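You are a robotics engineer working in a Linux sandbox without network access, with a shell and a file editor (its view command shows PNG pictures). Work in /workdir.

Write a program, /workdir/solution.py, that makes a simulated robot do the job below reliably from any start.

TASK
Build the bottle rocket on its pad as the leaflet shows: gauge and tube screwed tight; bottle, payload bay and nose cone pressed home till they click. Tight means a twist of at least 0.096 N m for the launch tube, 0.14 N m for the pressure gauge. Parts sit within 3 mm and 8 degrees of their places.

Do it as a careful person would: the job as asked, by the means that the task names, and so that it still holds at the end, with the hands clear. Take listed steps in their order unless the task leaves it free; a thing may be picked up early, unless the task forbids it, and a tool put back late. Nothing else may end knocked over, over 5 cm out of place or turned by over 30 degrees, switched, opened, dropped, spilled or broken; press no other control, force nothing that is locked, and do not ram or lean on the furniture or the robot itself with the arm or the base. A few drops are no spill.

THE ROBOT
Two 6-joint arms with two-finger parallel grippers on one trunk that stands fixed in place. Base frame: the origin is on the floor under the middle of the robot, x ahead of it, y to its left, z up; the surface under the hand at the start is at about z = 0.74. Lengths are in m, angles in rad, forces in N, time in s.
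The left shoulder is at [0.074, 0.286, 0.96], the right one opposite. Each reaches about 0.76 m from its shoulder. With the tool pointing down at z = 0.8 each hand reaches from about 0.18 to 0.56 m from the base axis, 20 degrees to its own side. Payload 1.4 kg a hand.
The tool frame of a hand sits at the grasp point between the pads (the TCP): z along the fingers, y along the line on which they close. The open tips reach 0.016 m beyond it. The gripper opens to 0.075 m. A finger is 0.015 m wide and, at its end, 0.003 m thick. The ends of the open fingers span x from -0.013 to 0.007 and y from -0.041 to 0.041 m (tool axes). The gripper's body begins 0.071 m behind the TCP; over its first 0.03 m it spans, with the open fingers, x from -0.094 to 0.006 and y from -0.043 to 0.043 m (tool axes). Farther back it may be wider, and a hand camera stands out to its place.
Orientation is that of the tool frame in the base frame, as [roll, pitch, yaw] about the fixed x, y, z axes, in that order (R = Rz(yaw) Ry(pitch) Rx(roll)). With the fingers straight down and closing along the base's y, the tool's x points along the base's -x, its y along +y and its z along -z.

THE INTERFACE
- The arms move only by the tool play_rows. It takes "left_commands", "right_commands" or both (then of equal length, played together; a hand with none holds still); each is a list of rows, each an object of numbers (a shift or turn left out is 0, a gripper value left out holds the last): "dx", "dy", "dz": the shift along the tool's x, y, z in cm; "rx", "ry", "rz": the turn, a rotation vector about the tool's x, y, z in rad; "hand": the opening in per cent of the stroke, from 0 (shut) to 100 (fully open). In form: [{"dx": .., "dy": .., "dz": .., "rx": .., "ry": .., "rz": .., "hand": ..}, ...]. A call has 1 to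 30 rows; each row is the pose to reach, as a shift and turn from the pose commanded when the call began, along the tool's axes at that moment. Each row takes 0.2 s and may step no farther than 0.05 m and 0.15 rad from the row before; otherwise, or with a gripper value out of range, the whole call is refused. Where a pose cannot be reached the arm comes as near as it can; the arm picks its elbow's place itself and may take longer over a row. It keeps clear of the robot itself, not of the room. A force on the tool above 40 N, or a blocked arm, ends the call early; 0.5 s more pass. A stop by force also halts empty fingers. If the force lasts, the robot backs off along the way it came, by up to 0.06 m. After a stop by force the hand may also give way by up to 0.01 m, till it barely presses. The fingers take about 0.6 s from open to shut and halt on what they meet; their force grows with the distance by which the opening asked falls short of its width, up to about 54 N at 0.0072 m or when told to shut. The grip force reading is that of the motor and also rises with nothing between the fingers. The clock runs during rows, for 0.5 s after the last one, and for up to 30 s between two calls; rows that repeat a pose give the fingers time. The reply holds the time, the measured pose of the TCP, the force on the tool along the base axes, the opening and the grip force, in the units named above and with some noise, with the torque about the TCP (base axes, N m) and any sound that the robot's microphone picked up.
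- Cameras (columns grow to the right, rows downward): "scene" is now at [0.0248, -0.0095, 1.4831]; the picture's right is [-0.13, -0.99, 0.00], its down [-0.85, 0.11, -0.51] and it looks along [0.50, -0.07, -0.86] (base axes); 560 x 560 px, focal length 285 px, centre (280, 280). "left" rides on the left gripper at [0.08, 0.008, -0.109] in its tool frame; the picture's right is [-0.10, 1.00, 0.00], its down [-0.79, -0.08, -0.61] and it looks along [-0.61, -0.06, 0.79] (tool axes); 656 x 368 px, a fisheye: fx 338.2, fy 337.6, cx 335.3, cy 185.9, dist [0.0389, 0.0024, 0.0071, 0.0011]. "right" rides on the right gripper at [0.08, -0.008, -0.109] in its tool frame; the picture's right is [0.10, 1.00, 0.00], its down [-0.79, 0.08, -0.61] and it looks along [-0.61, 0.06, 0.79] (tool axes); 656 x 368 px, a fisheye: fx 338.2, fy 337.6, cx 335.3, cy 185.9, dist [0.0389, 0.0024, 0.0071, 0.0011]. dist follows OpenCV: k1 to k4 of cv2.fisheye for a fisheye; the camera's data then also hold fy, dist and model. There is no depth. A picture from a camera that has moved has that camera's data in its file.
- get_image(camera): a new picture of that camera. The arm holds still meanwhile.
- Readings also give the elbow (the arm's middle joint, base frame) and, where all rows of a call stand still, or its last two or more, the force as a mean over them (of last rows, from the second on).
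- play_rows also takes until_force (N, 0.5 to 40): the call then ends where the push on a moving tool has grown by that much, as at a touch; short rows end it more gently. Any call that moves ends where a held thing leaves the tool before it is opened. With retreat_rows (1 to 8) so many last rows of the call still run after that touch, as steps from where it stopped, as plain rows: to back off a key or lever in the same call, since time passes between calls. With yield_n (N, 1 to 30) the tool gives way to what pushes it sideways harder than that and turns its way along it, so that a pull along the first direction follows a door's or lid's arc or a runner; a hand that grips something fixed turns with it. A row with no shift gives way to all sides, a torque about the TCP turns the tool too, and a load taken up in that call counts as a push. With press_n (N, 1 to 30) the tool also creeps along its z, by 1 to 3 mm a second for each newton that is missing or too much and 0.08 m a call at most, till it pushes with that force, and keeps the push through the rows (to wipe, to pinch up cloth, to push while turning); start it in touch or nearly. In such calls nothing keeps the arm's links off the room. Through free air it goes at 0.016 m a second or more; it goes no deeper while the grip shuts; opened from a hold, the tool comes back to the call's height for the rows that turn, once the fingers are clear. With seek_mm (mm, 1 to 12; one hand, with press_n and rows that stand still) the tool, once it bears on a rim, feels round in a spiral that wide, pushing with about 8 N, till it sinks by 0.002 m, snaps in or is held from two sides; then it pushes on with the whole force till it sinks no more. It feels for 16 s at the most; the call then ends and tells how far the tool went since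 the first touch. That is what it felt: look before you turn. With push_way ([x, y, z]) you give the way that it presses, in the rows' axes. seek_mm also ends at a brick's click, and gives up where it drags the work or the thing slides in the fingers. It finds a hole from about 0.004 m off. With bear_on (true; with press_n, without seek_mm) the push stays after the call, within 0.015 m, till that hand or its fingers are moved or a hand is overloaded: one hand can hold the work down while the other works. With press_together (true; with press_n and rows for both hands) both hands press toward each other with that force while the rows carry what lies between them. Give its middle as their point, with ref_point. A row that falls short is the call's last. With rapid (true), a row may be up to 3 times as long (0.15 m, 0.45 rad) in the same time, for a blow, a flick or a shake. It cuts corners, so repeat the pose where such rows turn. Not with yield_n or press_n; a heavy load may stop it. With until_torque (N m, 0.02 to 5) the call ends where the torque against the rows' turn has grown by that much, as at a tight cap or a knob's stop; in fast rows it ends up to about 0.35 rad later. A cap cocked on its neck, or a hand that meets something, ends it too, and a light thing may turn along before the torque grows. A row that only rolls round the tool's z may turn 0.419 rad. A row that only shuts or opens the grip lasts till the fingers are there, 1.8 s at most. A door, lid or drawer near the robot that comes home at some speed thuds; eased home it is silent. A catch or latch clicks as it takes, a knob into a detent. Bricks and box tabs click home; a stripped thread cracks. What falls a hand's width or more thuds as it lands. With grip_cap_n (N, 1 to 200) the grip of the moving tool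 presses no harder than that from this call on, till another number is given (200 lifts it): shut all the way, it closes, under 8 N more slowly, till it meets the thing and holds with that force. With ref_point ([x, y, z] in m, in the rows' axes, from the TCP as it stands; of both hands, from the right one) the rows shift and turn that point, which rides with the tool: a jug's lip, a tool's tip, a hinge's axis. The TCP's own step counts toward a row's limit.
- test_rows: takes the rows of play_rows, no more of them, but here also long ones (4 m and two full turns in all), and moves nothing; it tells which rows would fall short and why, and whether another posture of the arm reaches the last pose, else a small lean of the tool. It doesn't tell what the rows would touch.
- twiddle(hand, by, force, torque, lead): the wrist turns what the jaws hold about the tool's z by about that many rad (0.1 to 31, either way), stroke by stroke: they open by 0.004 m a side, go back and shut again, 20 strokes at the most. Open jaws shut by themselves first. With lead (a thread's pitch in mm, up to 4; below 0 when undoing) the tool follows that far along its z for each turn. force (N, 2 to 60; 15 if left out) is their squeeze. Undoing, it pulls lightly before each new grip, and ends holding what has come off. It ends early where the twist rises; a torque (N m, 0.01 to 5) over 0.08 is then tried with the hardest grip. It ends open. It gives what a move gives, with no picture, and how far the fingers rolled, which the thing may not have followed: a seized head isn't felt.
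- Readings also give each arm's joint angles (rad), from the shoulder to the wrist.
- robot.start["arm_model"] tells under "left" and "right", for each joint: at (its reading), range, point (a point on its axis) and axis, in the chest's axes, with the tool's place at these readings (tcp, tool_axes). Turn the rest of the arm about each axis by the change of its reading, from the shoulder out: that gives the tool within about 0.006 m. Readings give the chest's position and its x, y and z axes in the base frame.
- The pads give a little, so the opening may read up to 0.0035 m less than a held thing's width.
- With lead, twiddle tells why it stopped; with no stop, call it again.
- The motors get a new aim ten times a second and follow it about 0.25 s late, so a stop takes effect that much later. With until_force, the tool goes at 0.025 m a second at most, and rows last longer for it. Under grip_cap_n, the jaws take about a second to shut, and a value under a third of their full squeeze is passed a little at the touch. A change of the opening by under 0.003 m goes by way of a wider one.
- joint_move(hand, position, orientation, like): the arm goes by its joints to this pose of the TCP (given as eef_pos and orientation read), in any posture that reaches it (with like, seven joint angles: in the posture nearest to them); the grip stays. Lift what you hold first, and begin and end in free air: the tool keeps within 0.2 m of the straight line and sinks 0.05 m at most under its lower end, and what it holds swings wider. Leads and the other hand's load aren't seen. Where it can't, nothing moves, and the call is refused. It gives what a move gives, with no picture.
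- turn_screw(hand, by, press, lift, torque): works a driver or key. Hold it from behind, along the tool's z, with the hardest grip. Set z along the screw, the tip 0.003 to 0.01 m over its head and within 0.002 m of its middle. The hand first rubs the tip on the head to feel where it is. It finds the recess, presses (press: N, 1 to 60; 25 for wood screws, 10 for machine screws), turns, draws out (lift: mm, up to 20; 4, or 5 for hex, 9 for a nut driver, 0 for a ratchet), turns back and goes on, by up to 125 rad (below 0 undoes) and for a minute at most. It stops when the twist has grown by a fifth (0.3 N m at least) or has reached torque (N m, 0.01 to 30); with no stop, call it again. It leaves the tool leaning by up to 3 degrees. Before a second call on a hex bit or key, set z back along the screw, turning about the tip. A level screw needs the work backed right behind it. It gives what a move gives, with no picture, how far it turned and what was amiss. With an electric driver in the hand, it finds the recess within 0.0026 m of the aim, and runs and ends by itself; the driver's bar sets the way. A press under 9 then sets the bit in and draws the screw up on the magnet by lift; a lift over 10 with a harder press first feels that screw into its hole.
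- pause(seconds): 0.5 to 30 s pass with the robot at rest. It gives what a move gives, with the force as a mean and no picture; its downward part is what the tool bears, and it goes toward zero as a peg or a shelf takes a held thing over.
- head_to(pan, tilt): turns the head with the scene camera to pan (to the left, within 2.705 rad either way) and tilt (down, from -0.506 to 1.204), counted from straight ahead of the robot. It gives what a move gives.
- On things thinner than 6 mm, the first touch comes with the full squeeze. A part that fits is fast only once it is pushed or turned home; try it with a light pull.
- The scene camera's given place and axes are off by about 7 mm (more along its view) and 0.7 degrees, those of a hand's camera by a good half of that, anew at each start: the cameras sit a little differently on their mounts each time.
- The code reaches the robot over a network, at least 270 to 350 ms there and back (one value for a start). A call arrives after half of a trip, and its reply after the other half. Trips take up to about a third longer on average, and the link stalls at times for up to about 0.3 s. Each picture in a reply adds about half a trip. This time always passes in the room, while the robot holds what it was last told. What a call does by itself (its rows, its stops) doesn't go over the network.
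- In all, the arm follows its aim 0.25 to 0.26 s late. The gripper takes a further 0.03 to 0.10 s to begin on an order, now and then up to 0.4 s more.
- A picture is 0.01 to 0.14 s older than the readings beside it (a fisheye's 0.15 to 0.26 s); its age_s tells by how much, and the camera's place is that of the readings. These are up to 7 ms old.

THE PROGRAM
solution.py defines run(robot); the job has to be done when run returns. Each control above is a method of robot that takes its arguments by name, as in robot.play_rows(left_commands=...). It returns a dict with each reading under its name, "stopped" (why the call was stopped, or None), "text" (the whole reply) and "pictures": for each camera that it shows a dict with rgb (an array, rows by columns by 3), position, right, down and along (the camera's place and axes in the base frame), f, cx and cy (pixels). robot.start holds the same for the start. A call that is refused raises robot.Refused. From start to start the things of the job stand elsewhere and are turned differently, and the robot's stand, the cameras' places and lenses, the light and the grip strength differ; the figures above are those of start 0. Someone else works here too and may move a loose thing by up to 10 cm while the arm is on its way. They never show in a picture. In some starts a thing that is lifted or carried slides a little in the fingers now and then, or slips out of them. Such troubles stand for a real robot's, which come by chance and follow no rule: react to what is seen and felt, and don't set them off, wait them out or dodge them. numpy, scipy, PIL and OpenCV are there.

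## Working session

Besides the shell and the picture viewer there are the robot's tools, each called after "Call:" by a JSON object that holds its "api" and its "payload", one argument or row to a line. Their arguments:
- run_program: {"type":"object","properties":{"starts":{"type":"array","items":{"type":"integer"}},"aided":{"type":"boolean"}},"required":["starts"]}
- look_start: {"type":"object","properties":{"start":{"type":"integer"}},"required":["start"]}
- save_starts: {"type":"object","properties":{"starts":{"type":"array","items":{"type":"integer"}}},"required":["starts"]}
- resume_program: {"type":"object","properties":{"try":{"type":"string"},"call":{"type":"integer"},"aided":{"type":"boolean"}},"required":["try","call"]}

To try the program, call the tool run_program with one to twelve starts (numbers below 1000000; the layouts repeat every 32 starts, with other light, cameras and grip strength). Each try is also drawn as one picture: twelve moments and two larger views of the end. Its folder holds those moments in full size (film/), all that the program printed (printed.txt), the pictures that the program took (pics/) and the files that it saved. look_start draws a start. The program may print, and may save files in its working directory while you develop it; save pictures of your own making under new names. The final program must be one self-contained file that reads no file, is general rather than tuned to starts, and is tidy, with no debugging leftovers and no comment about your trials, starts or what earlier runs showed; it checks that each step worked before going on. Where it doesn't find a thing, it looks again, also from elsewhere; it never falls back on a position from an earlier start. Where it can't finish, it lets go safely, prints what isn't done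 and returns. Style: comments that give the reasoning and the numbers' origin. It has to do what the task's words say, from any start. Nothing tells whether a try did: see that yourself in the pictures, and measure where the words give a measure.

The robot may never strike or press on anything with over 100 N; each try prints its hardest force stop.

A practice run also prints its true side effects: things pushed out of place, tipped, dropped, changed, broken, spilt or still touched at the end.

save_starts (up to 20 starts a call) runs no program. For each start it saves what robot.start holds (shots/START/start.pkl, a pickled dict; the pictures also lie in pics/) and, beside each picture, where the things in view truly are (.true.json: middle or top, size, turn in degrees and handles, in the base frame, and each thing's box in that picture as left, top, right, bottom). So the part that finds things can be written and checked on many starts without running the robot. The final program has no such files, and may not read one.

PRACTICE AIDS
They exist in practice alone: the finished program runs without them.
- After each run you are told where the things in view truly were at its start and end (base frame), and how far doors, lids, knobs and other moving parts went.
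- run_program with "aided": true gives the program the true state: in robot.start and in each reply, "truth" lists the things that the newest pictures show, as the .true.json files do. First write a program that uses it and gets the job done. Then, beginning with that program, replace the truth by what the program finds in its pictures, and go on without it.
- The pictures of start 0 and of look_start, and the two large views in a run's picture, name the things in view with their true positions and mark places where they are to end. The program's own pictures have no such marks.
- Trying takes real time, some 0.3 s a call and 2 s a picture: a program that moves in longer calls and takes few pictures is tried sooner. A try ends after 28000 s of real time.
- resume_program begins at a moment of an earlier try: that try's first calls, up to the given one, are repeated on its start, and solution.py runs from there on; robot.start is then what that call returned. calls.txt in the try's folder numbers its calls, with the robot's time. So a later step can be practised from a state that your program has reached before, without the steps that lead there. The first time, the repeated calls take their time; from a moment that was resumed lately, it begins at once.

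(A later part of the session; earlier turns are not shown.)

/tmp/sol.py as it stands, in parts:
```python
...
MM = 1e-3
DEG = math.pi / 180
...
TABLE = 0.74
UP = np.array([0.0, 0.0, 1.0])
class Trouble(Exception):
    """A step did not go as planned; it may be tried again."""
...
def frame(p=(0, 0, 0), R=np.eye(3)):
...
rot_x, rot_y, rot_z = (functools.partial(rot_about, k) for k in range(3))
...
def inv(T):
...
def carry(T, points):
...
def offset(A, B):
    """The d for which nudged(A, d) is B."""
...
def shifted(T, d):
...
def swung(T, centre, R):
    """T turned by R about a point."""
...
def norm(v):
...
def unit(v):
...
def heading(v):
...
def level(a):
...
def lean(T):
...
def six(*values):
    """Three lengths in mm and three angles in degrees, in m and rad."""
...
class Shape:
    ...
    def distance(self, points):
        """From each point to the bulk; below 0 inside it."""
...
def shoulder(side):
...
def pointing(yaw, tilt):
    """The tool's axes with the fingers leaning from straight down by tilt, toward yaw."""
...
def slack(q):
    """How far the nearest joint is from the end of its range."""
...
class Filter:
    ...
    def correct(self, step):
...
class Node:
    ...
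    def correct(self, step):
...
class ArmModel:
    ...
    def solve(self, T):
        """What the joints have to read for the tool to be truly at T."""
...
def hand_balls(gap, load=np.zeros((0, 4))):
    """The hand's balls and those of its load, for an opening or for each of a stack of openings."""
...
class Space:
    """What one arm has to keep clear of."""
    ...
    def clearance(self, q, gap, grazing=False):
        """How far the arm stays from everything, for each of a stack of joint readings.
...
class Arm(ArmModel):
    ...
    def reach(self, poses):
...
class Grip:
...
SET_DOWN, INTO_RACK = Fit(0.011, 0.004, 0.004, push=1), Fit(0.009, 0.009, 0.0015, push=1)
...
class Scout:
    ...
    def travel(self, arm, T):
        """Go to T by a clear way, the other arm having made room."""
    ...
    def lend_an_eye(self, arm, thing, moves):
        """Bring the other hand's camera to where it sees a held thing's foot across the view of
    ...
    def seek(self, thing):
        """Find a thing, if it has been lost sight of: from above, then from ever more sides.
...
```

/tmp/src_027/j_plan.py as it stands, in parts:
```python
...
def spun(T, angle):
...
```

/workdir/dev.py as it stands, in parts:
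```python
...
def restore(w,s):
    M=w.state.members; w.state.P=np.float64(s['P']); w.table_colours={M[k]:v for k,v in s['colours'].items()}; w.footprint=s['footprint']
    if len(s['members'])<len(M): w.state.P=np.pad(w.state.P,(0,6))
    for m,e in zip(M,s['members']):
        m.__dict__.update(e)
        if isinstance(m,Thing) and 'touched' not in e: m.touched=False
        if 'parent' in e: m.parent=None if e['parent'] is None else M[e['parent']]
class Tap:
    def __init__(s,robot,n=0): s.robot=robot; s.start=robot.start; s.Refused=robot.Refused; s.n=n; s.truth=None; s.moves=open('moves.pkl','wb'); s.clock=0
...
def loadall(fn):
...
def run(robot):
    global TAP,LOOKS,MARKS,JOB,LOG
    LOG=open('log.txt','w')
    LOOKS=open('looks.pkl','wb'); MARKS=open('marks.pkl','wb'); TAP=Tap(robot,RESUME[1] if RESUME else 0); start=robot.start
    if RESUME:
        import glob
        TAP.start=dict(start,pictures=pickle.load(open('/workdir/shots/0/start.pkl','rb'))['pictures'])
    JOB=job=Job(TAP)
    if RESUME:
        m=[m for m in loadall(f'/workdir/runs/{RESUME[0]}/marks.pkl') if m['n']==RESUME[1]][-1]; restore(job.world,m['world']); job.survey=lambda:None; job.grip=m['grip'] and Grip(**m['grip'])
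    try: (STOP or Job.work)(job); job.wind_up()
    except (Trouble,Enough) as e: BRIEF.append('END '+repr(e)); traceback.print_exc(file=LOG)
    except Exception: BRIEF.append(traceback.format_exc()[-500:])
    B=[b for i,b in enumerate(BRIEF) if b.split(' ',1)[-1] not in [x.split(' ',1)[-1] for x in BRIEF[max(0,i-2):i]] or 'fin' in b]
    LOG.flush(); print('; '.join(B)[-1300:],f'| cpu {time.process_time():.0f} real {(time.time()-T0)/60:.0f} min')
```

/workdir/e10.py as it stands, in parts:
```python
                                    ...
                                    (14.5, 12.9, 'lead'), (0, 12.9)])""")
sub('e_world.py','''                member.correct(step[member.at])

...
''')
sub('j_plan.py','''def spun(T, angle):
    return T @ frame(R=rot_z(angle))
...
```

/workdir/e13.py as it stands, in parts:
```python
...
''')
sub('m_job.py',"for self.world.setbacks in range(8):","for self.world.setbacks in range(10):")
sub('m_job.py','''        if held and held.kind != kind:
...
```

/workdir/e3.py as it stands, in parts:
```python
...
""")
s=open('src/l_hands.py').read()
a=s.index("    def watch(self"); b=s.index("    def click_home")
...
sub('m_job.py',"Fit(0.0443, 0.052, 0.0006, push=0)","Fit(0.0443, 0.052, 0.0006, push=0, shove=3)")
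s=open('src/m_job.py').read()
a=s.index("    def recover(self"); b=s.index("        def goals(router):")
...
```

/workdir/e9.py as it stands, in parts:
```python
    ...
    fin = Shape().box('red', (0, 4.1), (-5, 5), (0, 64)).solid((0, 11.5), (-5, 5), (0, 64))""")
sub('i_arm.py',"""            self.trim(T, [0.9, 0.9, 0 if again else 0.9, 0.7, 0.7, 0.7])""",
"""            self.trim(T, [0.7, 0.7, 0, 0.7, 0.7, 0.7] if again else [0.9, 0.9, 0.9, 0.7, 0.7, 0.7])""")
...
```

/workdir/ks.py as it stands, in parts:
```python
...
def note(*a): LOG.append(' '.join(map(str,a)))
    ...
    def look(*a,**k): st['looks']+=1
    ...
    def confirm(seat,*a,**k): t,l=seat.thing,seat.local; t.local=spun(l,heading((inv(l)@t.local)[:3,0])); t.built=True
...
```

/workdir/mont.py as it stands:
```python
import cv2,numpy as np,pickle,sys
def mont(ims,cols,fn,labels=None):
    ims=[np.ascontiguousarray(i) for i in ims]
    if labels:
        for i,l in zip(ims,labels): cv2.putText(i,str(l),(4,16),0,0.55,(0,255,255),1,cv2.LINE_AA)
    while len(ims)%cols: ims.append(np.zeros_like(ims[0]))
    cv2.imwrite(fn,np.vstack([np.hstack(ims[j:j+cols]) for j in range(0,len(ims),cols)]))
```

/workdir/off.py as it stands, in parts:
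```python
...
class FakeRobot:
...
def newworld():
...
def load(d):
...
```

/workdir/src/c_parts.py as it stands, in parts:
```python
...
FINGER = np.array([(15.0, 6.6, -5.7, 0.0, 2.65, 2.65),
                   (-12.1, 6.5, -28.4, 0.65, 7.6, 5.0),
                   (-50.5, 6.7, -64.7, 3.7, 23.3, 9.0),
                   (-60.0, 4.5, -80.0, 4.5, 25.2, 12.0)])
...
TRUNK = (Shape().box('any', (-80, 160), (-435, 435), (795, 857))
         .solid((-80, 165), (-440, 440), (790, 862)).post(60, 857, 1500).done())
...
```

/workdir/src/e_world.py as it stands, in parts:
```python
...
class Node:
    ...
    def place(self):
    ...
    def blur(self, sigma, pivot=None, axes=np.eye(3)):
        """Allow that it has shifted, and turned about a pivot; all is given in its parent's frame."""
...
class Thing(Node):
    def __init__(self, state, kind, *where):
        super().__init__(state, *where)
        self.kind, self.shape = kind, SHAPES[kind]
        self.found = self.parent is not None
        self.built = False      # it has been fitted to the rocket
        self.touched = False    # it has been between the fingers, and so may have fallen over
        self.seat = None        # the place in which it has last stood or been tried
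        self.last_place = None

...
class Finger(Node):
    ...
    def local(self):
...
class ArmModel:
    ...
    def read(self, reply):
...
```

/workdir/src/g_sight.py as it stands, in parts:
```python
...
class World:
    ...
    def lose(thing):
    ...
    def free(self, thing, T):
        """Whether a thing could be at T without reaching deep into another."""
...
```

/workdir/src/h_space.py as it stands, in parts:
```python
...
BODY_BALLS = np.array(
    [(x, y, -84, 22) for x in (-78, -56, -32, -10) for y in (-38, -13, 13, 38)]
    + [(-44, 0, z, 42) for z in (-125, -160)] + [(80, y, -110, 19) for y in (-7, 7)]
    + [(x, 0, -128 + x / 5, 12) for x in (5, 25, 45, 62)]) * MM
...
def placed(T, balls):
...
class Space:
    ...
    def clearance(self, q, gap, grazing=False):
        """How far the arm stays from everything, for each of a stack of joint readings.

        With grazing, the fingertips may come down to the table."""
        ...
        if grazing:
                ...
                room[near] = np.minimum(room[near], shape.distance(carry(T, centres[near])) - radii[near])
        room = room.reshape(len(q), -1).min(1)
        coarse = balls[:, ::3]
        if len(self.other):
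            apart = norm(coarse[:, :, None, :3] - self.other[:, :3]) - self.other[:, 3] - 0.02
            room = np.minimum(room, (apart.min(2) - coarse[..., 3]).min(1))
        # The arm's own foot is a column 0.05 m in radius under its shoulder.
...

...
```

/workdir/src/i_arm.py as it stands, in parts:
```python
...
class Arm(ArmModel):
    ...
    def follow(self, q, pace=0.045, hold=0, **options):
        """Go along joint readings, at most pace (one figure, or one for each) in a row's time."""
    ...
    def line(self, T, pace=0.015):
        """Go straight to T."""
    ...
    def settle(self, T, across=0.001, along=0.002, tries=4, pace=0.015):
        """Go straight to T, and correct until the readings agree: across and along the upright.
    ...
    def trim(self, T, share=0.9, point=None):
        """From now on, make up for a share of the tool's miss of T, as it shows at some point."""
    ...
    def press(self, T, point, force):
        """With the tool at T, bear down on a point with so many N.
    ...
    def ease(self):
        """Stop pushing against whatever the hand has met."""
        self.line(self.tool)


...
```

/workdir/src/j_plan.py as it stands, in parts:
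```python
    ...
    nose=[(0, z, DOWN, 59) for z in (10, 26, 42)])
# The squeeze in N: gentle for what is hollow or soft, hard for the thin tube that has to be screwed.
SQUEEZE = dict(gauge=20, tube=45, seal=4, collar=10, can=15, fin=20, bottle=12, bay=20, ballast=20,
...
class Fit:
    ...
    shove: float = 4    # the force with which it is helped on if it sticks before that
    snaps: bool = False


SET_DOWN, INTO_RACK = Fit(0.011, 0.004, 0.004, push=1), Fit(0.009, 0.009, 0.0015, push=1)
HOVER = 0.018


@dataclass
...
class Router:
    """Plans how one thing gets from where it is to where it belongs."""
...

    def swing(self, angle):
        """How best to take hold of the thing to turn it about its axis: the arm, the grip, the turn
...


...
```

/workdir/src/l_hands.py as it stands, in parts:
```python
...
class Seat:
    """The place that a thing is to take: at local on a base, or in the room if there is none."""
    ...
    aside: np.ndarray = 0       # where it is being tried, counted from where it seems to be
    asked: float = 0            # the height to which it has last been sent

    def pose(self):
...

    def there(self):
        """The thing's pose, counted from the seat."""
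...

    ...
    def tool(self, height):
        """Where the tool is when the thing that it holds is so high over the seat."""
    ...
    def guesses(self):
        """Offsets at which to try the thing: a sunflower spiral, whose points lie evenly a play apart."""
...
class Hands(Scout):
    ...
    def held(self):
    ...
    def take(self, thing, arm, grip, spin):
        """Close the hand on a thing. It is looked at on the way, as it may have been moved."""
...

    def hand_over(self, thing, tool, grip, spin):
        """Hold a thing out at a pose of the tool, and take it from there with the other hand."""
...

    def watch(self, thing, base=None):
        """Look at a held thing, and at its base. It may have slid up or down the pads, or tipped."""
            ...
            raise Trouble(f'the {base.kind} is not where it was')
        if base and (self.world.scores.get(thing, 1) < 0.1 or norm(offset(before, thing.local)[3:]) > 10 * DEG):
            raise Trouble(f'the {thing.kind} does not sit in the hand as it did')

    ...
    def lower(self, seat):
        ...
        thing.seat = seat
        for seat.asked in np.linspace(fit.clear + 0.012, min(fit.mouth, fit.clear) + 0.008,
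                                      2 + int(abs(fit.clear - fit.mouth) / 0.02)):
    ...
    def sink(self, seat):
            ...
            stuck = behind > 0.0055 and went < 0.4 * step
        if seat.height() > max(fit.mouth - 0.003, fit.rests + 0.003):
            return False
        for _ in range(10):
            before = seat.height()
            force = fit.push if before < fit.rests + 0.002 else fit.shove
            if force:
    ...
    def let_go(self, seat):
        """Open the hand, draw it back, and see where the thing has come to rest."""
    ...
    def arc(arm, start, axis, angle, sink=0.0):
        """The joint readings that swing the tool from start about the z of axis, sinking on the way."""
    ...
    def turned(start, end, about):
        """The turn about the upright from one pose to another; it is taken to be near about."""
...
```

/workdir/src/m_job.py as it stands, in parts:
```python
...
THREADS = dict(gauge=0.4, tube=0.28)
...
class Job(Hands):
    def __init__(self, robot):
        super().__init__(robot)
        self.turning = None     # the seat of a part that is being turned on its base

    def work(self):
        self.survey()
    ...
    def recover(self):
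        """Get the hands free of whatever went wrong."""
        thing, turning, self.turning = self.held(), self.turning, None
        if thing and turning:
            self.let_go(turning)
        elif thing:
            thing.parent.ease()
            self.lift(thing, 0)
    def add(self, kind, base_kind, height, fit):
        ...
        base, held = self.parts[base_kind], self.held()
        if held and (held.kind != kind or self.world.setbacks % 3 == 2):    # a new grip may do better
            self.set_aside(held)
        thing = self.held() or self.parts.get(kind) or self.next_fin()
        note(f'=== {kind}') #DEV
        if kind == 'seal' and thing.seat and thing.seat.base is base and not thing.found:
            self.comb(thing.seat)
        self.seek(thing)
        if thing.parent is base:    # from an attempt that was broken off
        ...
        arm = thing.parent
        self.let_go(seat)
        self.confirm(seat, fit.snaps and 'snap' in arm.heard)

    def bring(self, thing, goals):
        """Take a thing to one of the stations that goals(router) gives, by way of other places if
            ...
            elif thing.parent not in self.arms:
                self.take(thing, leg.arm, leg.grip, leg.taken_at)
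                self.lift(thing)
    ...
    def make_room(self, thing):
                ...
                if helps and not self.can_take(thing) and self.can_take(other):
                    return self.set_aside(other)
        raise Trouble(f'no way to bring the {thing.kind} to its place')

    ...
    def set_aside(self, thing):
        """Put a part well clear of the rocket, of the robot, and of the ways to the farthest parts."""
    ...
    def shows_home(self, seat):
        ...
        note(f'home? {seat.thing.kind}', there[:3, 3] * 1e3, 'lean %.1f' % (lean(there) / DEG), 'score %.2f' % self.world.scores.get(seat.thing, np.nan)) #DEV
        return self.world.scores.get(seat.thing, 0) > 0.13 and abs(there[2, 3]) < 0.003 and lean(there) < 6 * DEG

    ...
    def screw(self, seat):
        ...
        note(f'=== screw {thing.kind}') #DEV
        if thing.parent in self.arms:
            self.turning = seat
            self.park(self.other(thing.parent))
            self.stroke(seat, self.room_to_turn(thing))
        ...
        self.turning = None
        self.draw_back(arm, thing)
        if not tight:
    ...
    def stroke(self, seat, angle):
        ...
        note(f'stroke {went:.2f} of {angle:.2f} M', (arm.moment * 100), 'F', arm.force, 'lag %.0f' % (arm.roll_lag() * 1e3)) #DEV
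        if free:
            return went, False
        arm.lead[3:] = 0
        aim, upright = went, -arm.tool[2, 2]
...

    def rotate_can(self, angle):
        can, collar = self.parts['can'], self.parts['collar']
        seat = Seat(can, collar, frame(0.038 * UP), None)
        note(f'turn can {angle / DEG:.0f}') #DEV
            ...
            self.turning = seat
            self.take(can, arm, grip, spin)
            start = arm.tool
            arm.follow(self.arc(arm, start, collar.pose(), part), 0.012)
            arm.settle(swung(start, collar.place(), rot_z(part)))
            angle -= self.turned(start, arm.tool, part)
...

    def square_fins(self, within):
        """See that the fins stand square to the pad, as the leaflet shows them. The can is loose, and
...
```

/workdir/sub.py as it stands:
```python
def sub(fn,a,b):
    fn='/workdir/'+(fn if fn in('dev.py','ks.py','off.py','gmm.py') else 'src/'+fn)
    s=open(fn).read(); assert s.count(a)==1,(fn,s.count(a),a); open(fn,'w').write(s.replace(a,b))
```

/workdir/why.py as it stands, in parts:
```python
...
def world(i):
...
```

```bash
cd /workdir && export OMP_NUM_THREADS=1 OPENBLAS_NUM_THREADS=1; python3 - <<'EOF'
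from sub import sub
s=open('src/l_hands.py').read()
a=s.index("        for seat.asked in np.linspace(fit.clear + 0.012")
b=s.index("        if seat.height() > max(fit.mouth - 0.003, fit.rests + 0.003):")
s=s[:a]+'''        start = fit.gate() + 0.0115
        for height in np.linspace(fit.clear + 0.014, start, 2 + int((fit.clear - fit.gate()) / 0.02)):
            arm.line(seat.tool(height))
            arm.trim(seat.tool(height), 0.7)
        if seat.base:
            down = (fit.rests - seat.height()) * UP
            self.lend_an_eye(arm, thing, [down, down - self.grip.back * arm.tool[:3, 2], 0.02 * UP])
        for seat.aside in seat.guesses():
            sunk = self.sink(seat, start) and self.press_down(seat)
            if seat.base and seat.base.built:
                seat.base.blur(six(0.7, 0.7, 0.2, 0.3, 0.3, 4))     # rubbing may have dragged it round
            if sunk or not seat.base:
                return
            # On turning back, the joints' friction swallows 8 to 14 mm of the command.
            arm.line(seat.tool(start + 0.015), 0.01)
            arm.line(seat.tool(start))
            # Meeting the rim may have pushed it askew.
            thing.blur(six(1, 0.1, 1.5, 0.3, 4, 0.3), carry(thing.local, self.grip.point))
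        raise Trouble(f'the {thing.kind} does not go in')

    def sink(self, seat, asked):
        """Lower a thing from the height to which it has been sent, for as long as it follows, and steer
        its foot to the seat's axis on the way. Returns whether it has got past the mouth.

        The steps are even, since each change of pace shifts the sticking joints by up to 2 mm."""
        thing, fit, arm = seat.thing, seat.fit, seat.thing.parent
        usual_lag = 0.002
        note(f'aligned {thing.kind} aside', seat.aside * 1e3) #DEV
        for i in itertools.count():
            if i in (0, 2) and seat.base:
                self.watch(thing, seat.base)
            before = seat.height()
            if before < fit.rests + 0.001:
                break
            step = 0.008 if before < fit.mouth - 0.004 else np.clip(2 * fit.play, 0.0018, 0.004)
            step = min(step, before - fit.rests + 0.001)
            asked -= step
            arm.line(seat.tool(asked), 0.006)
            height = seat.height()
            aim = seat.tool(height)
            note(f'  to {asked * 1e3:.1f} h {height * 1e3:.1f} off', (thing.place() - (aim @ thing.local)[:3, 3])[:2] * 1e3, offset(aim, arm.tool)[3:] / DEG, 'F', arm.force, arm.heard) #DEV
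            if seat.base and height < fit.gate() + 0.002 and norm(carry(aim, thing.local[:3, 3]) - thing.place()) > 0.0045:
                return False        # it is sliding down the outside
            # In free air, too, the hand stops up to 3 mm short of a step or beyond it.
            usual_lag = max(min(usual_lag, height - asked), -0.002)
            behind = height - asked - usual_lag
            if behind > 0.0055 and before - height < 0.4 * step:
                break
            if behind < 0.003 and before > fit.mouth - 0.001:
                # Each step lands some 0.5 mm astray, so ever less is made of a single miss.
                arm.trim(aim, max(0.8 - 0.15 * i, 0.35) * np.array([1, 1, 0, 0.5, 0.5, 0.5]), thing.place())
        return seat.height() < max(fit.mouth - 0.003, fit.rests + 0.003)

    def press_down(self, seat):
        """Press a thing on for as long as it gives. Returns whether it has gone all the way."""
        thing, fit, arm = seat.thing, seat.fit, seat.thing.parent
'''+s[s.index("        for _ in range(10):\n            before = seat.height()\n            force = fit.push"):]
s=s.replace("    asked: float = 0            # the height to which it has last been sent\n","")
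s=s.replace("""        if base and (self.world.scores.get(thing, 1) < 0.1""","""        if base and base.built and lean(base.local) > COCKED:
            raise Trouble(f'the {base.kind} has been cocked')
        if base and (self.world.scores.get(thing, 1) < 0.1""")
open('src/l_hands.py','w').write(s)
sub('j_plan.py',"""    snaps: bool = False

""","""    snaps: bool = False

    def gate(self):
        \"\"\"The height at which the part has to be in line.\"\"\"
        return self.clear if self.clear < self.mouth + 0.01 else self.mouth

""")
sub('j_plan.py',"HOVER = 0.018\n","HOVER = 0.018\nCOCKED = 6 * DEG    # the task allows 8 degrees\n")
sub('m_job.py',"lean(there) < 6 * DEG","lean(there) < COCKED")
sub('m_job.py',"""        if held and (held.kind != kind or self.world.setbacks % 3 == 2):    # a new grip may do better
            self.set_aside(held)
""","""        # After setbacks a new grip may do better.
        if held and (held.kind != kind or self.world.setbacks % 3 == 2 or self.can_is_cocked()):
            self.set_aside(held)
        self.rotate_can(0)
""")
s=open('src/m_job.py').read()
a=s.index("    def rotate_can(self, angle):"); b=s.index("    def square_fins")
s=s[:a]+'''    def can_is_cocked(self):
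        return self.parts['can'].built and lean(self.parts['can'].local) > COCKED

    def rotate_can(self, angle):
        """Turn the can on the collar, and set it upright if it isn't."""
        can, collar = self.parts['can'], self.parts['collar']
        while (cocked := self.can_is_cocked()) or abs(angle) > 1.5 * DEG:
            note(f'turn can {angle / DEG:.0f} {cocked}') #DEV
            arm, grip, spin, part = Router(self.world, can).swing(angle or DEG)
            seat = self.turning = Seat(can, collar, frame(0.038 * UP), None)
            self.take(can, arm, grip, spin)
            if cocked:
                seat.local = spun(seat.local, heading(seat.there()[:3, 0]))
                arm.settle(seat.tool(0.01))
                arm.press(seat.tool(0), can.place(), 3)
            start = arm.tool
            arm.follow(self.arc(arm, start, collar.pose(), part), 0.012)
            arm.settle(swung(start, collar.place(), rot_z(part)))
            angle -= self.turned(start, arm.tool, part)
            self.let_go(seat)
            self.confirm(seat)

'''+s[b:]
s=s.replace("""        thing, turning, self.turning = self.held(), self.turning, None
        if thing and turning:
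            self.let_go(turning)
        elif thing:
""","""        thing = self.held()
        if thing and thing.fast:
            self.let_go(thing.seat)
        elif thing:
""")
s=s.replace("""    def __init__(self, robot):
        super().__init__(robot)
        self.turning = None     # the seat of a part that is being turned on its base

""","")
s=s.replace("""        if thing.parent in self.arms:
            self.turning = seat
            self.park""","""        thing.fast = True
        if thing.parent in self.arms:
            self.park""")
s=s.replace("""            self.turning = None
            self.let_go(seat)
            mark""","""            self.let_go(seat)
            mark""")
s=s.replace("        self.turning = seat\n        self.take(thing","        self.take(thing").replace("        self.turning = None\n        self.draw_back","        self.draw_back")
s=s.replace("""            seat = self.turning = Seat(can, collar, frame(0.038 * UP), None)
            self.take(can, arm, grip, spin)
            if cocked:
                seat.local = spun(seat.local, heading(seat.there()[:3, 0]))
""","""            self.take(can, arm, grip, spin)
            seat.local = spun(seat.local, heading(seat.there()[:3, 0]))
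            if cocked:
""").replace("""        can, collar = self.parts['can'], self.parts['collar']
        while (cocked""","""        can, collar, seat = self.parts['can'], self.parts['collar'], self.parts['can'].seat
        while (cocked""")
s=s.replace("if thing and thing.fast:","if thing and (thing.built or thing.screwed):").replace("thing.fast = True","thing.screwed = True")
s=s.replace("""        if free:
            return went, False
""","""        if free or arm.stopped == 'out of reach' and went < -0.3:
            return went, False
""")
open('src/m_job.py','w').write(s)
sub('e_world.py',"        self.touched = False ","        self.screwed = False    # it may be caught in its thread, and would take the pad along if lifted\n        self.touched = False ")
sub('i_arm.py','''        self.line(self.tool)
''','''        self.follow(self.q[None], 0.015)
''')
sub('h_space.py',"""        room = room.reshape(len(q), -1).min(1)
""","""        room = room.reshape(len(q), -1).min(1)
        # The robot's own guard against meeting itself takes the gripper's body to be 15 mm larger still.
        body = placed(tool, BODY_BALLS).reshape(-1, 4)
        room = np.minimum(room, (TRUNK.distance(body[:, :3]) - body[:, 3] - 0.012).reshape(len(q), -1).min(1))
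""")
EOF
grep -n "turning\|seat.asked\|creep\|\.align" src/*.py dev.py ks.py; cat ks.py; sed -n '/def add/,/def bring/p' src/m_job.py
```

```text
src/l_hands.py:4:# Taking, lowering, turning and letting go
src/l_hands.py:176:            # On turning back, the joints' friction swallows 8 to 14 mm of the command.
# kinematic dry run of the job's logic on surveyed worlds
exec(open('/workdir/off.py').read())
LOG=[]
def note(*a): LOG.append(' '.join(map(str,a)))
def mark(j): pass
def done(*a): return False
def one(i):
    LOG.clear(); j=Job(FakeRobot()); w=j.world; restore(w,pickle.load(open(f'/workdir/worlds/{i}.pkl','rb'))); st=dict(calls=0,rows=0,looks=0,turn={})
    for a in w.arms: a.correct(0); a.command=a.reading
    def play(a,commands,**o):
        a.parked=False; st['calls']+=1; st['rows']+=len(commands); T=commands[-1]; a.command=T
        a.read({f'{a.name}_eef_pos':T[:3,3]-SAG*UP,f'{a.name}_orientation':Rotation.from_matrix(T[:3,:3]).as_euler('xyz'),f'{a.name}_finger_gap':a.opening or st['width'],f'{a.name}_wrist_force':np.zeros(3),f'{a.name}_moment':np.zeros(3)})
        a.heard='snap'; return True
    Arm.play=play
    def shut(t,a,g,s): st['width']=g.width; Hands.shut(j,t,a,g,s)
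    def look(*a,**k): st['looks']+=1
    def stroke(seat,angle):
        t=seat.thing
        if st['turn'].get(t,0)>dict(gauge=19,tube=13)[t.kind]: return 0,True
        went,_=Job.stroke(j,seat,angle); st['turn'][t]=st['turn'].get(t,0)-went; st[t.kind]=st.get(t.kind,0)+1; return went,False
    def confirm(seat,*a,**k): t,l=seat.thing,seat.local; t.local=spun(l,heading((inv(l)@t.local)[:3,0])); t.built=True
    j.click_home=lambda s:True; Arm.press=lambda *a:None; j.shut=shut; j.look=look; j.survey=lambda:None; j.stroke=stroke; j.confirm=confirm; w.poll=lambda *a:(0,); w.anchor=lambda *a:0; t0=time.time(); end='ok'
    try: j.work()
    except Exception as e:
        import traceback; end=repr(e) if isinstance(e,Trouble) else traceback.format_exc()[-330:]
    L=[l for l in LOG if l.startswith(('TROUBLE','turn can','===','leg','helper') if V else ('TROUBLE','turn can')) or l.startswith('leg') and 'goal' not in l]
    L=[l for k,l in enumerate(L) if l not in L[max(k-1,0):k] or l.startswith('turn')]
    st.pop('turn'); st.pop('width',0)
    return f'{i} {end} {st} {time.time()-t0:.0f}s | '+'; '.join(L).replace('turn can','tc')
V='-v' in sys.argv
if __name__=='__main__':
    from multiprocessing import Pool
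    ids=[int(a) for a in sys.argv[1:] if a!='-v'] or sorted(int(f[:-4]) for f in os.listdir('worlds'))
    with Pool(int(os.environ.get('NP',2))) as P:
        for s in P.imap(one,ids): print(s[:2200],flush=True)
    def add(self, kind, base_kind, height, fit):
        """Fetch a part and fit it."""
        base, held = self.parts[base_kind], self.held()
        # After setbacks a new grip may do better.
        if held and (held.kind != kind or self.world.setbacks % 3 == 2 or self.can_is_cocked()):
            self.set_aside(held)
        self.rotate_can(0)
        thing = self.held() or self.parts.get(kind) or self.next_fin()
        note(f'=== {kind}') #DEV
        if kind == 'seal' and thing.seat and thing.seat.base is base and not thing.found:
            self.comb(thing.seat)
        self.seek(thing)
        if thing.parent is base:    # from an attempt that was broken off
            if kind in THREADS and thing.seat.height() < fit.rests + 0.004:
                return self.screw(thing.seat)
            if kind not in THREADS and self.shows_home(thing.seat):
                return self.confirm(thing.seat)

        def goals(router):
            if kind == 'fin':
                return ([router.station(base.pose() @ rail, base, fit) for rail in self.free_rails()]
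                        + ([] if router.in_hand else self.turned_rails(router, fit)))
            return [router.station(base.pose() @ frame(height * UP), base, fit, ANY_TURN, kind in THREADS)]

        seat = self.bring(thing, goals)
        if kind in THREADS:
            return self.screw(seat)
        arm = thing.parent
        self.let_go(seat)
        self.confirm(seat, fit.snaps and 'snap' in arm.heard)

    def bring(self, thing, goals):
```

```bash
cd /workdir && export OMP_NUM_THREADS=1 OPENBLAS_NUM_THREADS=1; python3 - <<'EOF'
from sub import sub
sub('m_job.py',"""        seat = self.bring(thing, goals)
        if kind in THREADS:""","""        thing.screwed = False
        seat = self.bring(thing, goals)
        if kind in THREADS:""")
sub('dev.py',"""        m=[m for m in loadall(f'/workdir/runs/{RESUME[0]}/marks.pkl') if m['n']==RESUME[1]][-1]; restore(job.world,m['world']); job.survey=lambda:None; job.grip=m['grip'] and Grip(**m['grip'])
""","""        m=[m for f in('looks','marks') for m in loadall(f'/workdir/runs/{RESUME[0]}/{f}.pkl') if m['n']==RESUME[1]][-1]; restore(job.world,m['world']); job.survey=lambda:None; job.grip=m['grip'] and Grip(**m['grip'])
        for t in job.world.things:
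            if t.built: t.seat=Seat(t,t.parent,t.local,SET_DOWN)
""")
sub('dev.py',"        if isinstance(m,Thing) and 'touched' not in e: m.touched=False\n","        if isinstance(m,Thing) and 'touched' not in e: m.touched=False\n        if isinstance(m,Thing) and 'screwed' not in e: m.screwed=False\n")
EOF
time python3 ks.py | cut -c1-250 | sed "s/'calls'/c/;s/'rows'/r/;s/'looks'/l/;s/'gauge'/g/;s/'tube'/t/"
```

```text
0 ok {c: 472, r: 2398, l: 165, g: 7, t: 5} 11s | tc 100 False
1 ok {c: 488, r: 2480, l: 170, g: 7, t: 5} 18s | tc 90 False
2 ok {c: 471, r: 2431, l: 165, g: 7, t: 5} 11s | tc 50 False
3 ok {c: 526, r: 2645, l: 180, g: 7, t: 7} 20s | tc -25 False; tc 90 False; tc 90 False; tc 90 False; tc 15 False
4 ok {c: 505, r: 2650, l: 175, g: 7, t: 5} 13s | tc -45 False; tc 90 False; tc 90 False; tc 15 False
5 ok {c: 527, r: 2466, l: 179, g: 13, t: 5} 13s | tc -110 False; tc -90 False
6 ok {c: 476, r: 2410, l: 166, g: 8, t: 5} 9s | tc 120 False
7 ok {c: 483, r: 2505, l: 168, g: 7, t: 5} 11s | tc 70 False; tc 90 False
8 ok {c: 482, r: 2432, l: 168, g: 7, t: 5} 12s | tc 100 False; tc 90 False
9 ok {c: 646, r: 2834, l: 203, g: 28, t: 7} 9s | tc -90 False; tc -20 False; tc -90 False; tc -20 False; tc -90 False; tc -20 False
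10 ok {c: 482, r: 2449, l: 168, g: 7, t: 5} 14s | tc 80 False; tc 90 False
11 ok {c: 498, r: 2509, l: 171, g: 9, t: 6} 13s | tc -130 False; tc -90 False
12 ok {c: 471, r: 2483, l: 165, g: 7, t: 5} 15s | tc 80 False
13 ok {c: 469, r: 2345, l: 166, g: 7, t: 5} 11s | tc 10 False
14 ok {c: 508, r: 2503, l: 175, g: 7, t: 7} 15s | tc 110 False; tc 40 False; leg 8.9 right tilt 15 [39.  8. 74.]; leg 6.4 right tilt 15 [39.  8. 74.]
15 ok {c: 486, r: 2404, l: 169, g: 7, t: 6} 8s | tc 80 False; tc 90 False
16 ok {c: 481, r: 2398, l: 168, g: 7, t: 5} 13s | tc 130 False; tc 90 False
17 Trouble('no way to bring the seal to its place') {c: 128, r: 1102, l: 37, g: 7, t: 6} 27s | TROUBLE no way to bring the seal to its place
18 ok {c: 507, r: 2467, l: 174, g: 10, t: 5} 13s | tc 100 False; tc 10 False; tc 90 False
19 ok {c: 482, r: 2428, l: 168, g: 7, t: 5} 12s | tc 80 False; tc 90 False
20 ok {c: 498, r: 2451, l: 172, g: 7, t: 6} 9s | tc 80 False; tc 90 False; tc 20 False
21 ok {c: 498, r: 2548, l: 172, g: 7, t: 6} 12s | tc 80 False; tc 90 False; tc 10 False
22 ok {c: 499, r: 2579, l: 173, g: 7, t: 5} 13s | leg 8.8 right tilt 15 [27.  2. 74.]; leg 5.2 right tilt 15 [27.  2. 74.]; tc -50 False; tc 120 False
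23 ok {c: 555, r: 2645, l: 188, g: 7, t: 7} 14s | leg 6.5 left tilt 20 [33. 24. 74.]; leg 5.3 left tilt 20 [33. 24. 74.]; leg 6.9 left tilt 20 [39. 26. 74.]; leg 5.8 left tilt 20 [39. 26. 74.]; tc -70 False; tc -10 False; 
24 ok {c: 483, r: 2494, l: 168, g: 7, t: 5} 9s | tc -100 False; tc -90 False
25 ok {c: 483, r: 2498, l: 168, g: 7, t: 5} 9s | tc -130 False; tc -90 False
26 ok {c: 497, r: 2486, l: 172, g: 7, t: 6} 7s | tc -30 False; tc -90 False; tc -90 False
27 ok {c: 472, r: 2464, l: 165, g: 7, t: 5} 10s | tc 90 False
28 ok {c: 476, r: 2480, l: 167, g: 7, t: 5} 17s | 
29 ok {c: 471, r: 2408, l: 165, g: 7, t: 5} 8s | tc -90 False
30 ok {c: 504, r: 2513, l: 173, g: 7, t: 7} 8s | tc 80 False; tc 90 False; tc 20 False
31 ok {c: 501, r: 2417, l: 173, g: 7, t: 7} 8s | tc 130 False; tc 60 False; tc 90 False
real	3m16.511s
user	6m27.901s
sys	0m0.789s
```

```bash
cd /workdir && export OMP_NUM_THREADS=1 OPENBLAS_NUM_THREADS=1; cat > t.py <<'EOF'
exec(open('/workdir/off.py').read())
for fn in ('worlds/17.pkl','fitted/033_start1009.pkl'):
  w=newworld(); restore(w,pickle.load(open(fn,'rb'))); t=w.parts['seal']
  for a in w.arms: a.correct(0)
  print(t.place(),FakeRobot().start['arm_model']['right']['joints'][3]['range'] if 'joints' in FakeRobot().start['arm_model']['right'] else '')
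  for arm in w.arms:
    sp=Space(w,arm,[t],other_arm=False); b=heading(t.place()-shoulder(arm.side)); R=[]
    for short in (0,.004,.008):
      R=[]
      for yaw,tilt,roll in itertools.product((-20,-10,0,10,20),range(44,76,3),range(-90,91,10)):
        T=frame(t.place()-short*level(b)+.004*UP,pointing(b+yaw*DEG,tilt*DEG)@rot_z(roll*DEG))@frame([0,0,-.015])
        bl=placed(T,hand_balls(0.)); T=shifted(T,max(TABLE+.002-(bl[:,2]-bl[:,3]).min(),0)*UP); tip=carry(T,[0,0,.015])[2]-TABLE
        q=arm.solve(np.array([T,shifted(T,.02*UP),shifted(T,-.05*level(b))]))
        if slack(q).min()>0 and tip<.009: R.append((round(float(slack(q).min()),2),yaw,tilt,roll,round(tip*1e3,1),round(float(sp.clearance(q,0.,True).min())*1e3,1)))
      print(arm.name,short,len(R),sorted([r for r in R if r[-1]>0])[::-1][:5])
EOF
python3 t.py
```

```text
[ 0.73 -0.01  0.74] 
left 0 75 [(0.37, 10, 59, -80, np.float64(4.8), 3.2), (0.35, -20, 62, 60, np.float64(6.2), 4.6), (0.32, 10, 59, -90, np.float64(5.6), 2.0), (0.31, 10, 56, -90, np.float64(4.0), 4.4), (0.27, 10, 56, -80, np.float64(4.6), 8.4)]
left 0.004 98 [(0.42, 10, 59, -80, np.float64(4.8), 3.2), (0.41, -20, 62, 60, np.float64(6.2), 4.8), (0.37, 0, 59, -90, np.float64(5.6), 2.0), (0.34, 10, 56, -80, np.float64(4.6), 8.4), (0.33, 0, 59, -80, np.float64(4.8), 0.8)]
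left 0.008 128 [(0.48, 10, 59, -80, np.float64(4.8), 3.2), (0.46, -20, 62, 60, np.float64(6.2), 5.0), (0.43, 0, 59, -90, np.float64(5.6), 2.0), (0.43, -20, 59, 70, np.float64(5.4), 0.5), (0.4, 10, 56, -80, np.float64(4.6), 8.4)]
right 0 99 [(0.08, 20, 56, -50, np.float64(6.4), 0.4)]
right 0.004 128 [(0.15, 10, 56, -40, np.float64(6.8), 3.1), (0.12, 20, 53, -60, np.float64(5.7), 0.2), (0.07, 20, 56, -40, np.float64(6.8), 3.1)]
right 0.008 146 [(0.24, 10, 56, -40, np.float64(6.8), 3.1), (0.19, 20, 56, -40, np.float64(6.8), 3.1), (0.14, 20, 50, -70, np.float64(5.0), 1.1), (0.13, 10, 53, -50, np.float64(6.2), 3.6), (0.13, -10, 50, 70, np.float64(5.0), 0.1)]
[ 0.72 -0.01  0.74] 
left 0 70 [(0.35, 10, 59, -80, np.float64(4.8), 3.2), (0.33, -20, 62, 60, np.float64(6.2), 4.8), (0.32, 10, 59, -90, np.float64(5.6), 2.0), (0.31, 10, 56, -90, np.float64(4.0), 5.8), (0.3, -20, 59, 70, np.float64(5.4), 0.1)]
left 0.004 91 [(0.41, 10, 59, -80, np.float64(4.8), 3.2), (0.4, -20, 62, 60, np.float64(6.2), 5.1), (0.37, -20, 59, 70, np.float64(5.4), 0.7), (0.32, 10, 59, -90, np.float64(5.6), 2.0), (0.32, 10, 56, -80, np.float64(4.6), 7.7)]
left 0.008 112 [(0.47, 10, 59, -80, np.float64(4.8), 3.2), (0.45, -20, 62, 60, np.float64(6.2), 5.2), (0.42, 0, 59, -90, np.float64(5.6), 0.5), (0.42, -20, 59, 70, np.float64(5.4), 1.3), (0.39, 10, 56, -80, np.float64(4.6), 8.4)]
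right 0 126 [(0.19, 20, 56, -50, np.float64(6.4), 0.4), (0.14, 10, 56, -40, np.float64(6.8), 3.1), (0.11, 20, 53, -60, np.float64(5.7), 1.5), (0.06, 20, 56, -40, np.float64(6.8), 3.1)]
right 0.004 145 [(0.24, 10, 56, -40, np.float64(6.8), 3.1), (0.21, 20, 53, -60, np.float64(5.7), 0.2), (0.18, 20, 56, -40, np.float64(6.8), 3.1), (0.13, 20, 50, -70, np.float64(5.0), 2.4), (0.12, 10, 53, -50, np.float64(6.2), 3.6)]
right 0.008 171 [(0.31, 10, 56, -40, np.float64(6.8), 3.1), (0.27, 20, 56, -40, np.float64(6.8), 3.1), (0.23, 20, 50, -70, np.float64(5.0), 1.0), (0.22, 10, 53, -50, np.float64(6.2), 3.6), (0.22, -10, 50, 70, np.float64(5.0), 0.1)]
```

```bash
cd /workdir && export OMP_NUM_THREADS=1 OPENBLAS_NUM_THREADS=1; python3 - <<'EOF'
from sub import sub
sub('j_plan.py',"""    def swing(self, angle):""","""    def hook(self):
        \"\"\"How best to put the shut fingertips into a low, hollow part and draw it toward a shoulder:
        the arm, the tool's pose in the thing's frame, and the pull. None if there is no way.\"\"\"
        world, thing, options = self.world, self.thing, []
        yaw, tilt, roll = np.array(list(itertools.product(
            range(-20, 21, 10), range(38, 72, 3), range(-90, 91, 10)))).T * DEG
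        for arm in world.arms:
            bearing = heading(thing.place() - shoulder(arm.side))
            pull, (near, height) = -0.06 * level(bearing), HOLLOWS[thing.kind]
            tools = frame(thing.place() + near * unit(pull) + height * UP,
                          pointing(bearing + yaw, tilt) @ rot_z(roll)) @ frame([0, 0, -FINGER[0, 0] * MM])
            q = arm.solve(np.array([shifted(tools, move) for move in (0 * UP, 0.02 * UP, pull / 2, pull)]))
            able = np.flatnonzero(slack(q).min(0) > 0.1)
            if len(able) and all(world.free(thing, shifted(thing.pose(), k * pull)) for k in (0.6, 1.2)):
                space = Space(world, arm, [thing], other_arm=False)
                room = np.min([space.clearance(k[able], 0.0, grazing=True) for k in q], 0)
                costs = (np.maximum(0.4 - slack(q).min(0)[able], 0) / 0.2) ** 2 + (np.maximum(0.012 - room, 0) / 0.007) ** 2
                options += [(cost + tilt[i], arm, inv(thing.pose()) @ tools[i], pull)
                            for i, cost in zip(able[room > 0.001], costs[room > 0.001])]
        return min(options, key=first)[1:] if options else None

    def swing(self, angle):""")
sub('j_plan.py',"""# The squeeze in N""","""# Where a fingertip can be put into a part to draw it along: how far on this side of its axis, and how high.
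HOLLOWS = dict(seal=(0, 0.005), ballast=(0.003, 0.016), bay=(0.012, 0.029))
# The squeeze in N""")
sub('l_hands.py',"""    def hand_over(self""","""    def rake(self, thing):
        \"\"\"Draw a part nearer with the fingertips, which reach farther out than they can grip.\"\"\"
        upright = thing.parent is None and lean(thing.pose()) < COCKED
        hook = upright and thing.kind in HOLLOWS and Router(self.world, thing).hook()
        if not hook:
            raise Trouble(f'no way to bring the {thing.kind} to its place')
        arm, tool, pull = hook
        note(f'=== rake {thing.kind}') #DEV
        arm.opening = 0
        self.travel(arm, shifted(thing.pose() @ tool, 0.02 * UP))
        for height in (0.02, 0.01):
            self.look(arm, thing)
            arm.settle(shifted(thing.pose() @ tool, height * UP))
        # Sent 5 mm too low, the tips bear on the part with some 2 N.
        start = shifted(thing.pose() @ tool, -0.005 * UP)
        arm.line(start, 0.004)
        arm.follow(arm.reach([shifted(start, k * pull) for k in np.linspace(0, 1, 8)]), 0.006)
        arm.line(shifted(arm.tool, 0.04 * UP))
        self.world.lose(thing)

    def hand_over(self""")
sub('m_job.py',"""        \"\"\"Set aside a part that keeps the hands from a thing.\"\"\"""","""        \"\"\"Set aside a part that keeps the hands from a thing, or else draw the thing nearer.\"\"\"""")
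sub('m_job.py',"""                    return self.set_aside(other)
        raise Trouble(f'no way to bring the {thing.kind} to its place')""","""                    return self.set_aside(other)
        self.rake(thing)""")
sub('ks.py',"j.click_home=","""def seek(t):
        if not t.found: t.found=True; t.local=shifted(t.local,-.06*level(heading(t.place()-shoulder(1))))
    j.seek=seek; j.click_home=""")
EOF
time python3 ks.py 17 -v | cut -c1-900; python3 build.py
```

```text
17 ok {'calls': 500, 'rows': 2572, 'looks': 173, 'gauge': 7, 'tube': 6} 17s | === gauge; leg 3.1 left tilt 10 goal; helper worth 1.9 far 0.25; === screw gauge; === tube; leg 3.6 left tilt 40 goal; leg 3.3 left tilt 40 goal; helper worth 2.2 far 0.25; === screw tube; === seal; === rake seal; leg 4.3 left tilt 50 goal; leg 2.7 left tilt 50 goal; helper worth 1.8 far 0.25; === collar; leg 2.7 right tilt 40 goal; leg 2.5 right tilt 40 goal; helper worth 2.3 far 0.25; === can; leg 2.7 left tilt 40 goal; leg 2.5 left tilt 40 goal; helper worth 2.4 far 0.25; === fin; leg 3.1 right tilt 20 goal; leg 2.5 right tilt 20 goal; helper worth 2.7 far 0.25; === fin; leg 3.2 right tilt 20 goal; leg 2.9 right tilt 20 goal; helper worth 3.1 far 0.2; === fin; leg 4.5 right tilt 20 goal; tc 80 False; leg 3.2 right tilt 20 goal; leg 2.6 right tilt 20 goal; helper worth 2.7 far 0.25; === fin; leg 9.3 right til
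2861 lines
real	0m17.640s
user	0m17.521s
sys	0m0.111s
```

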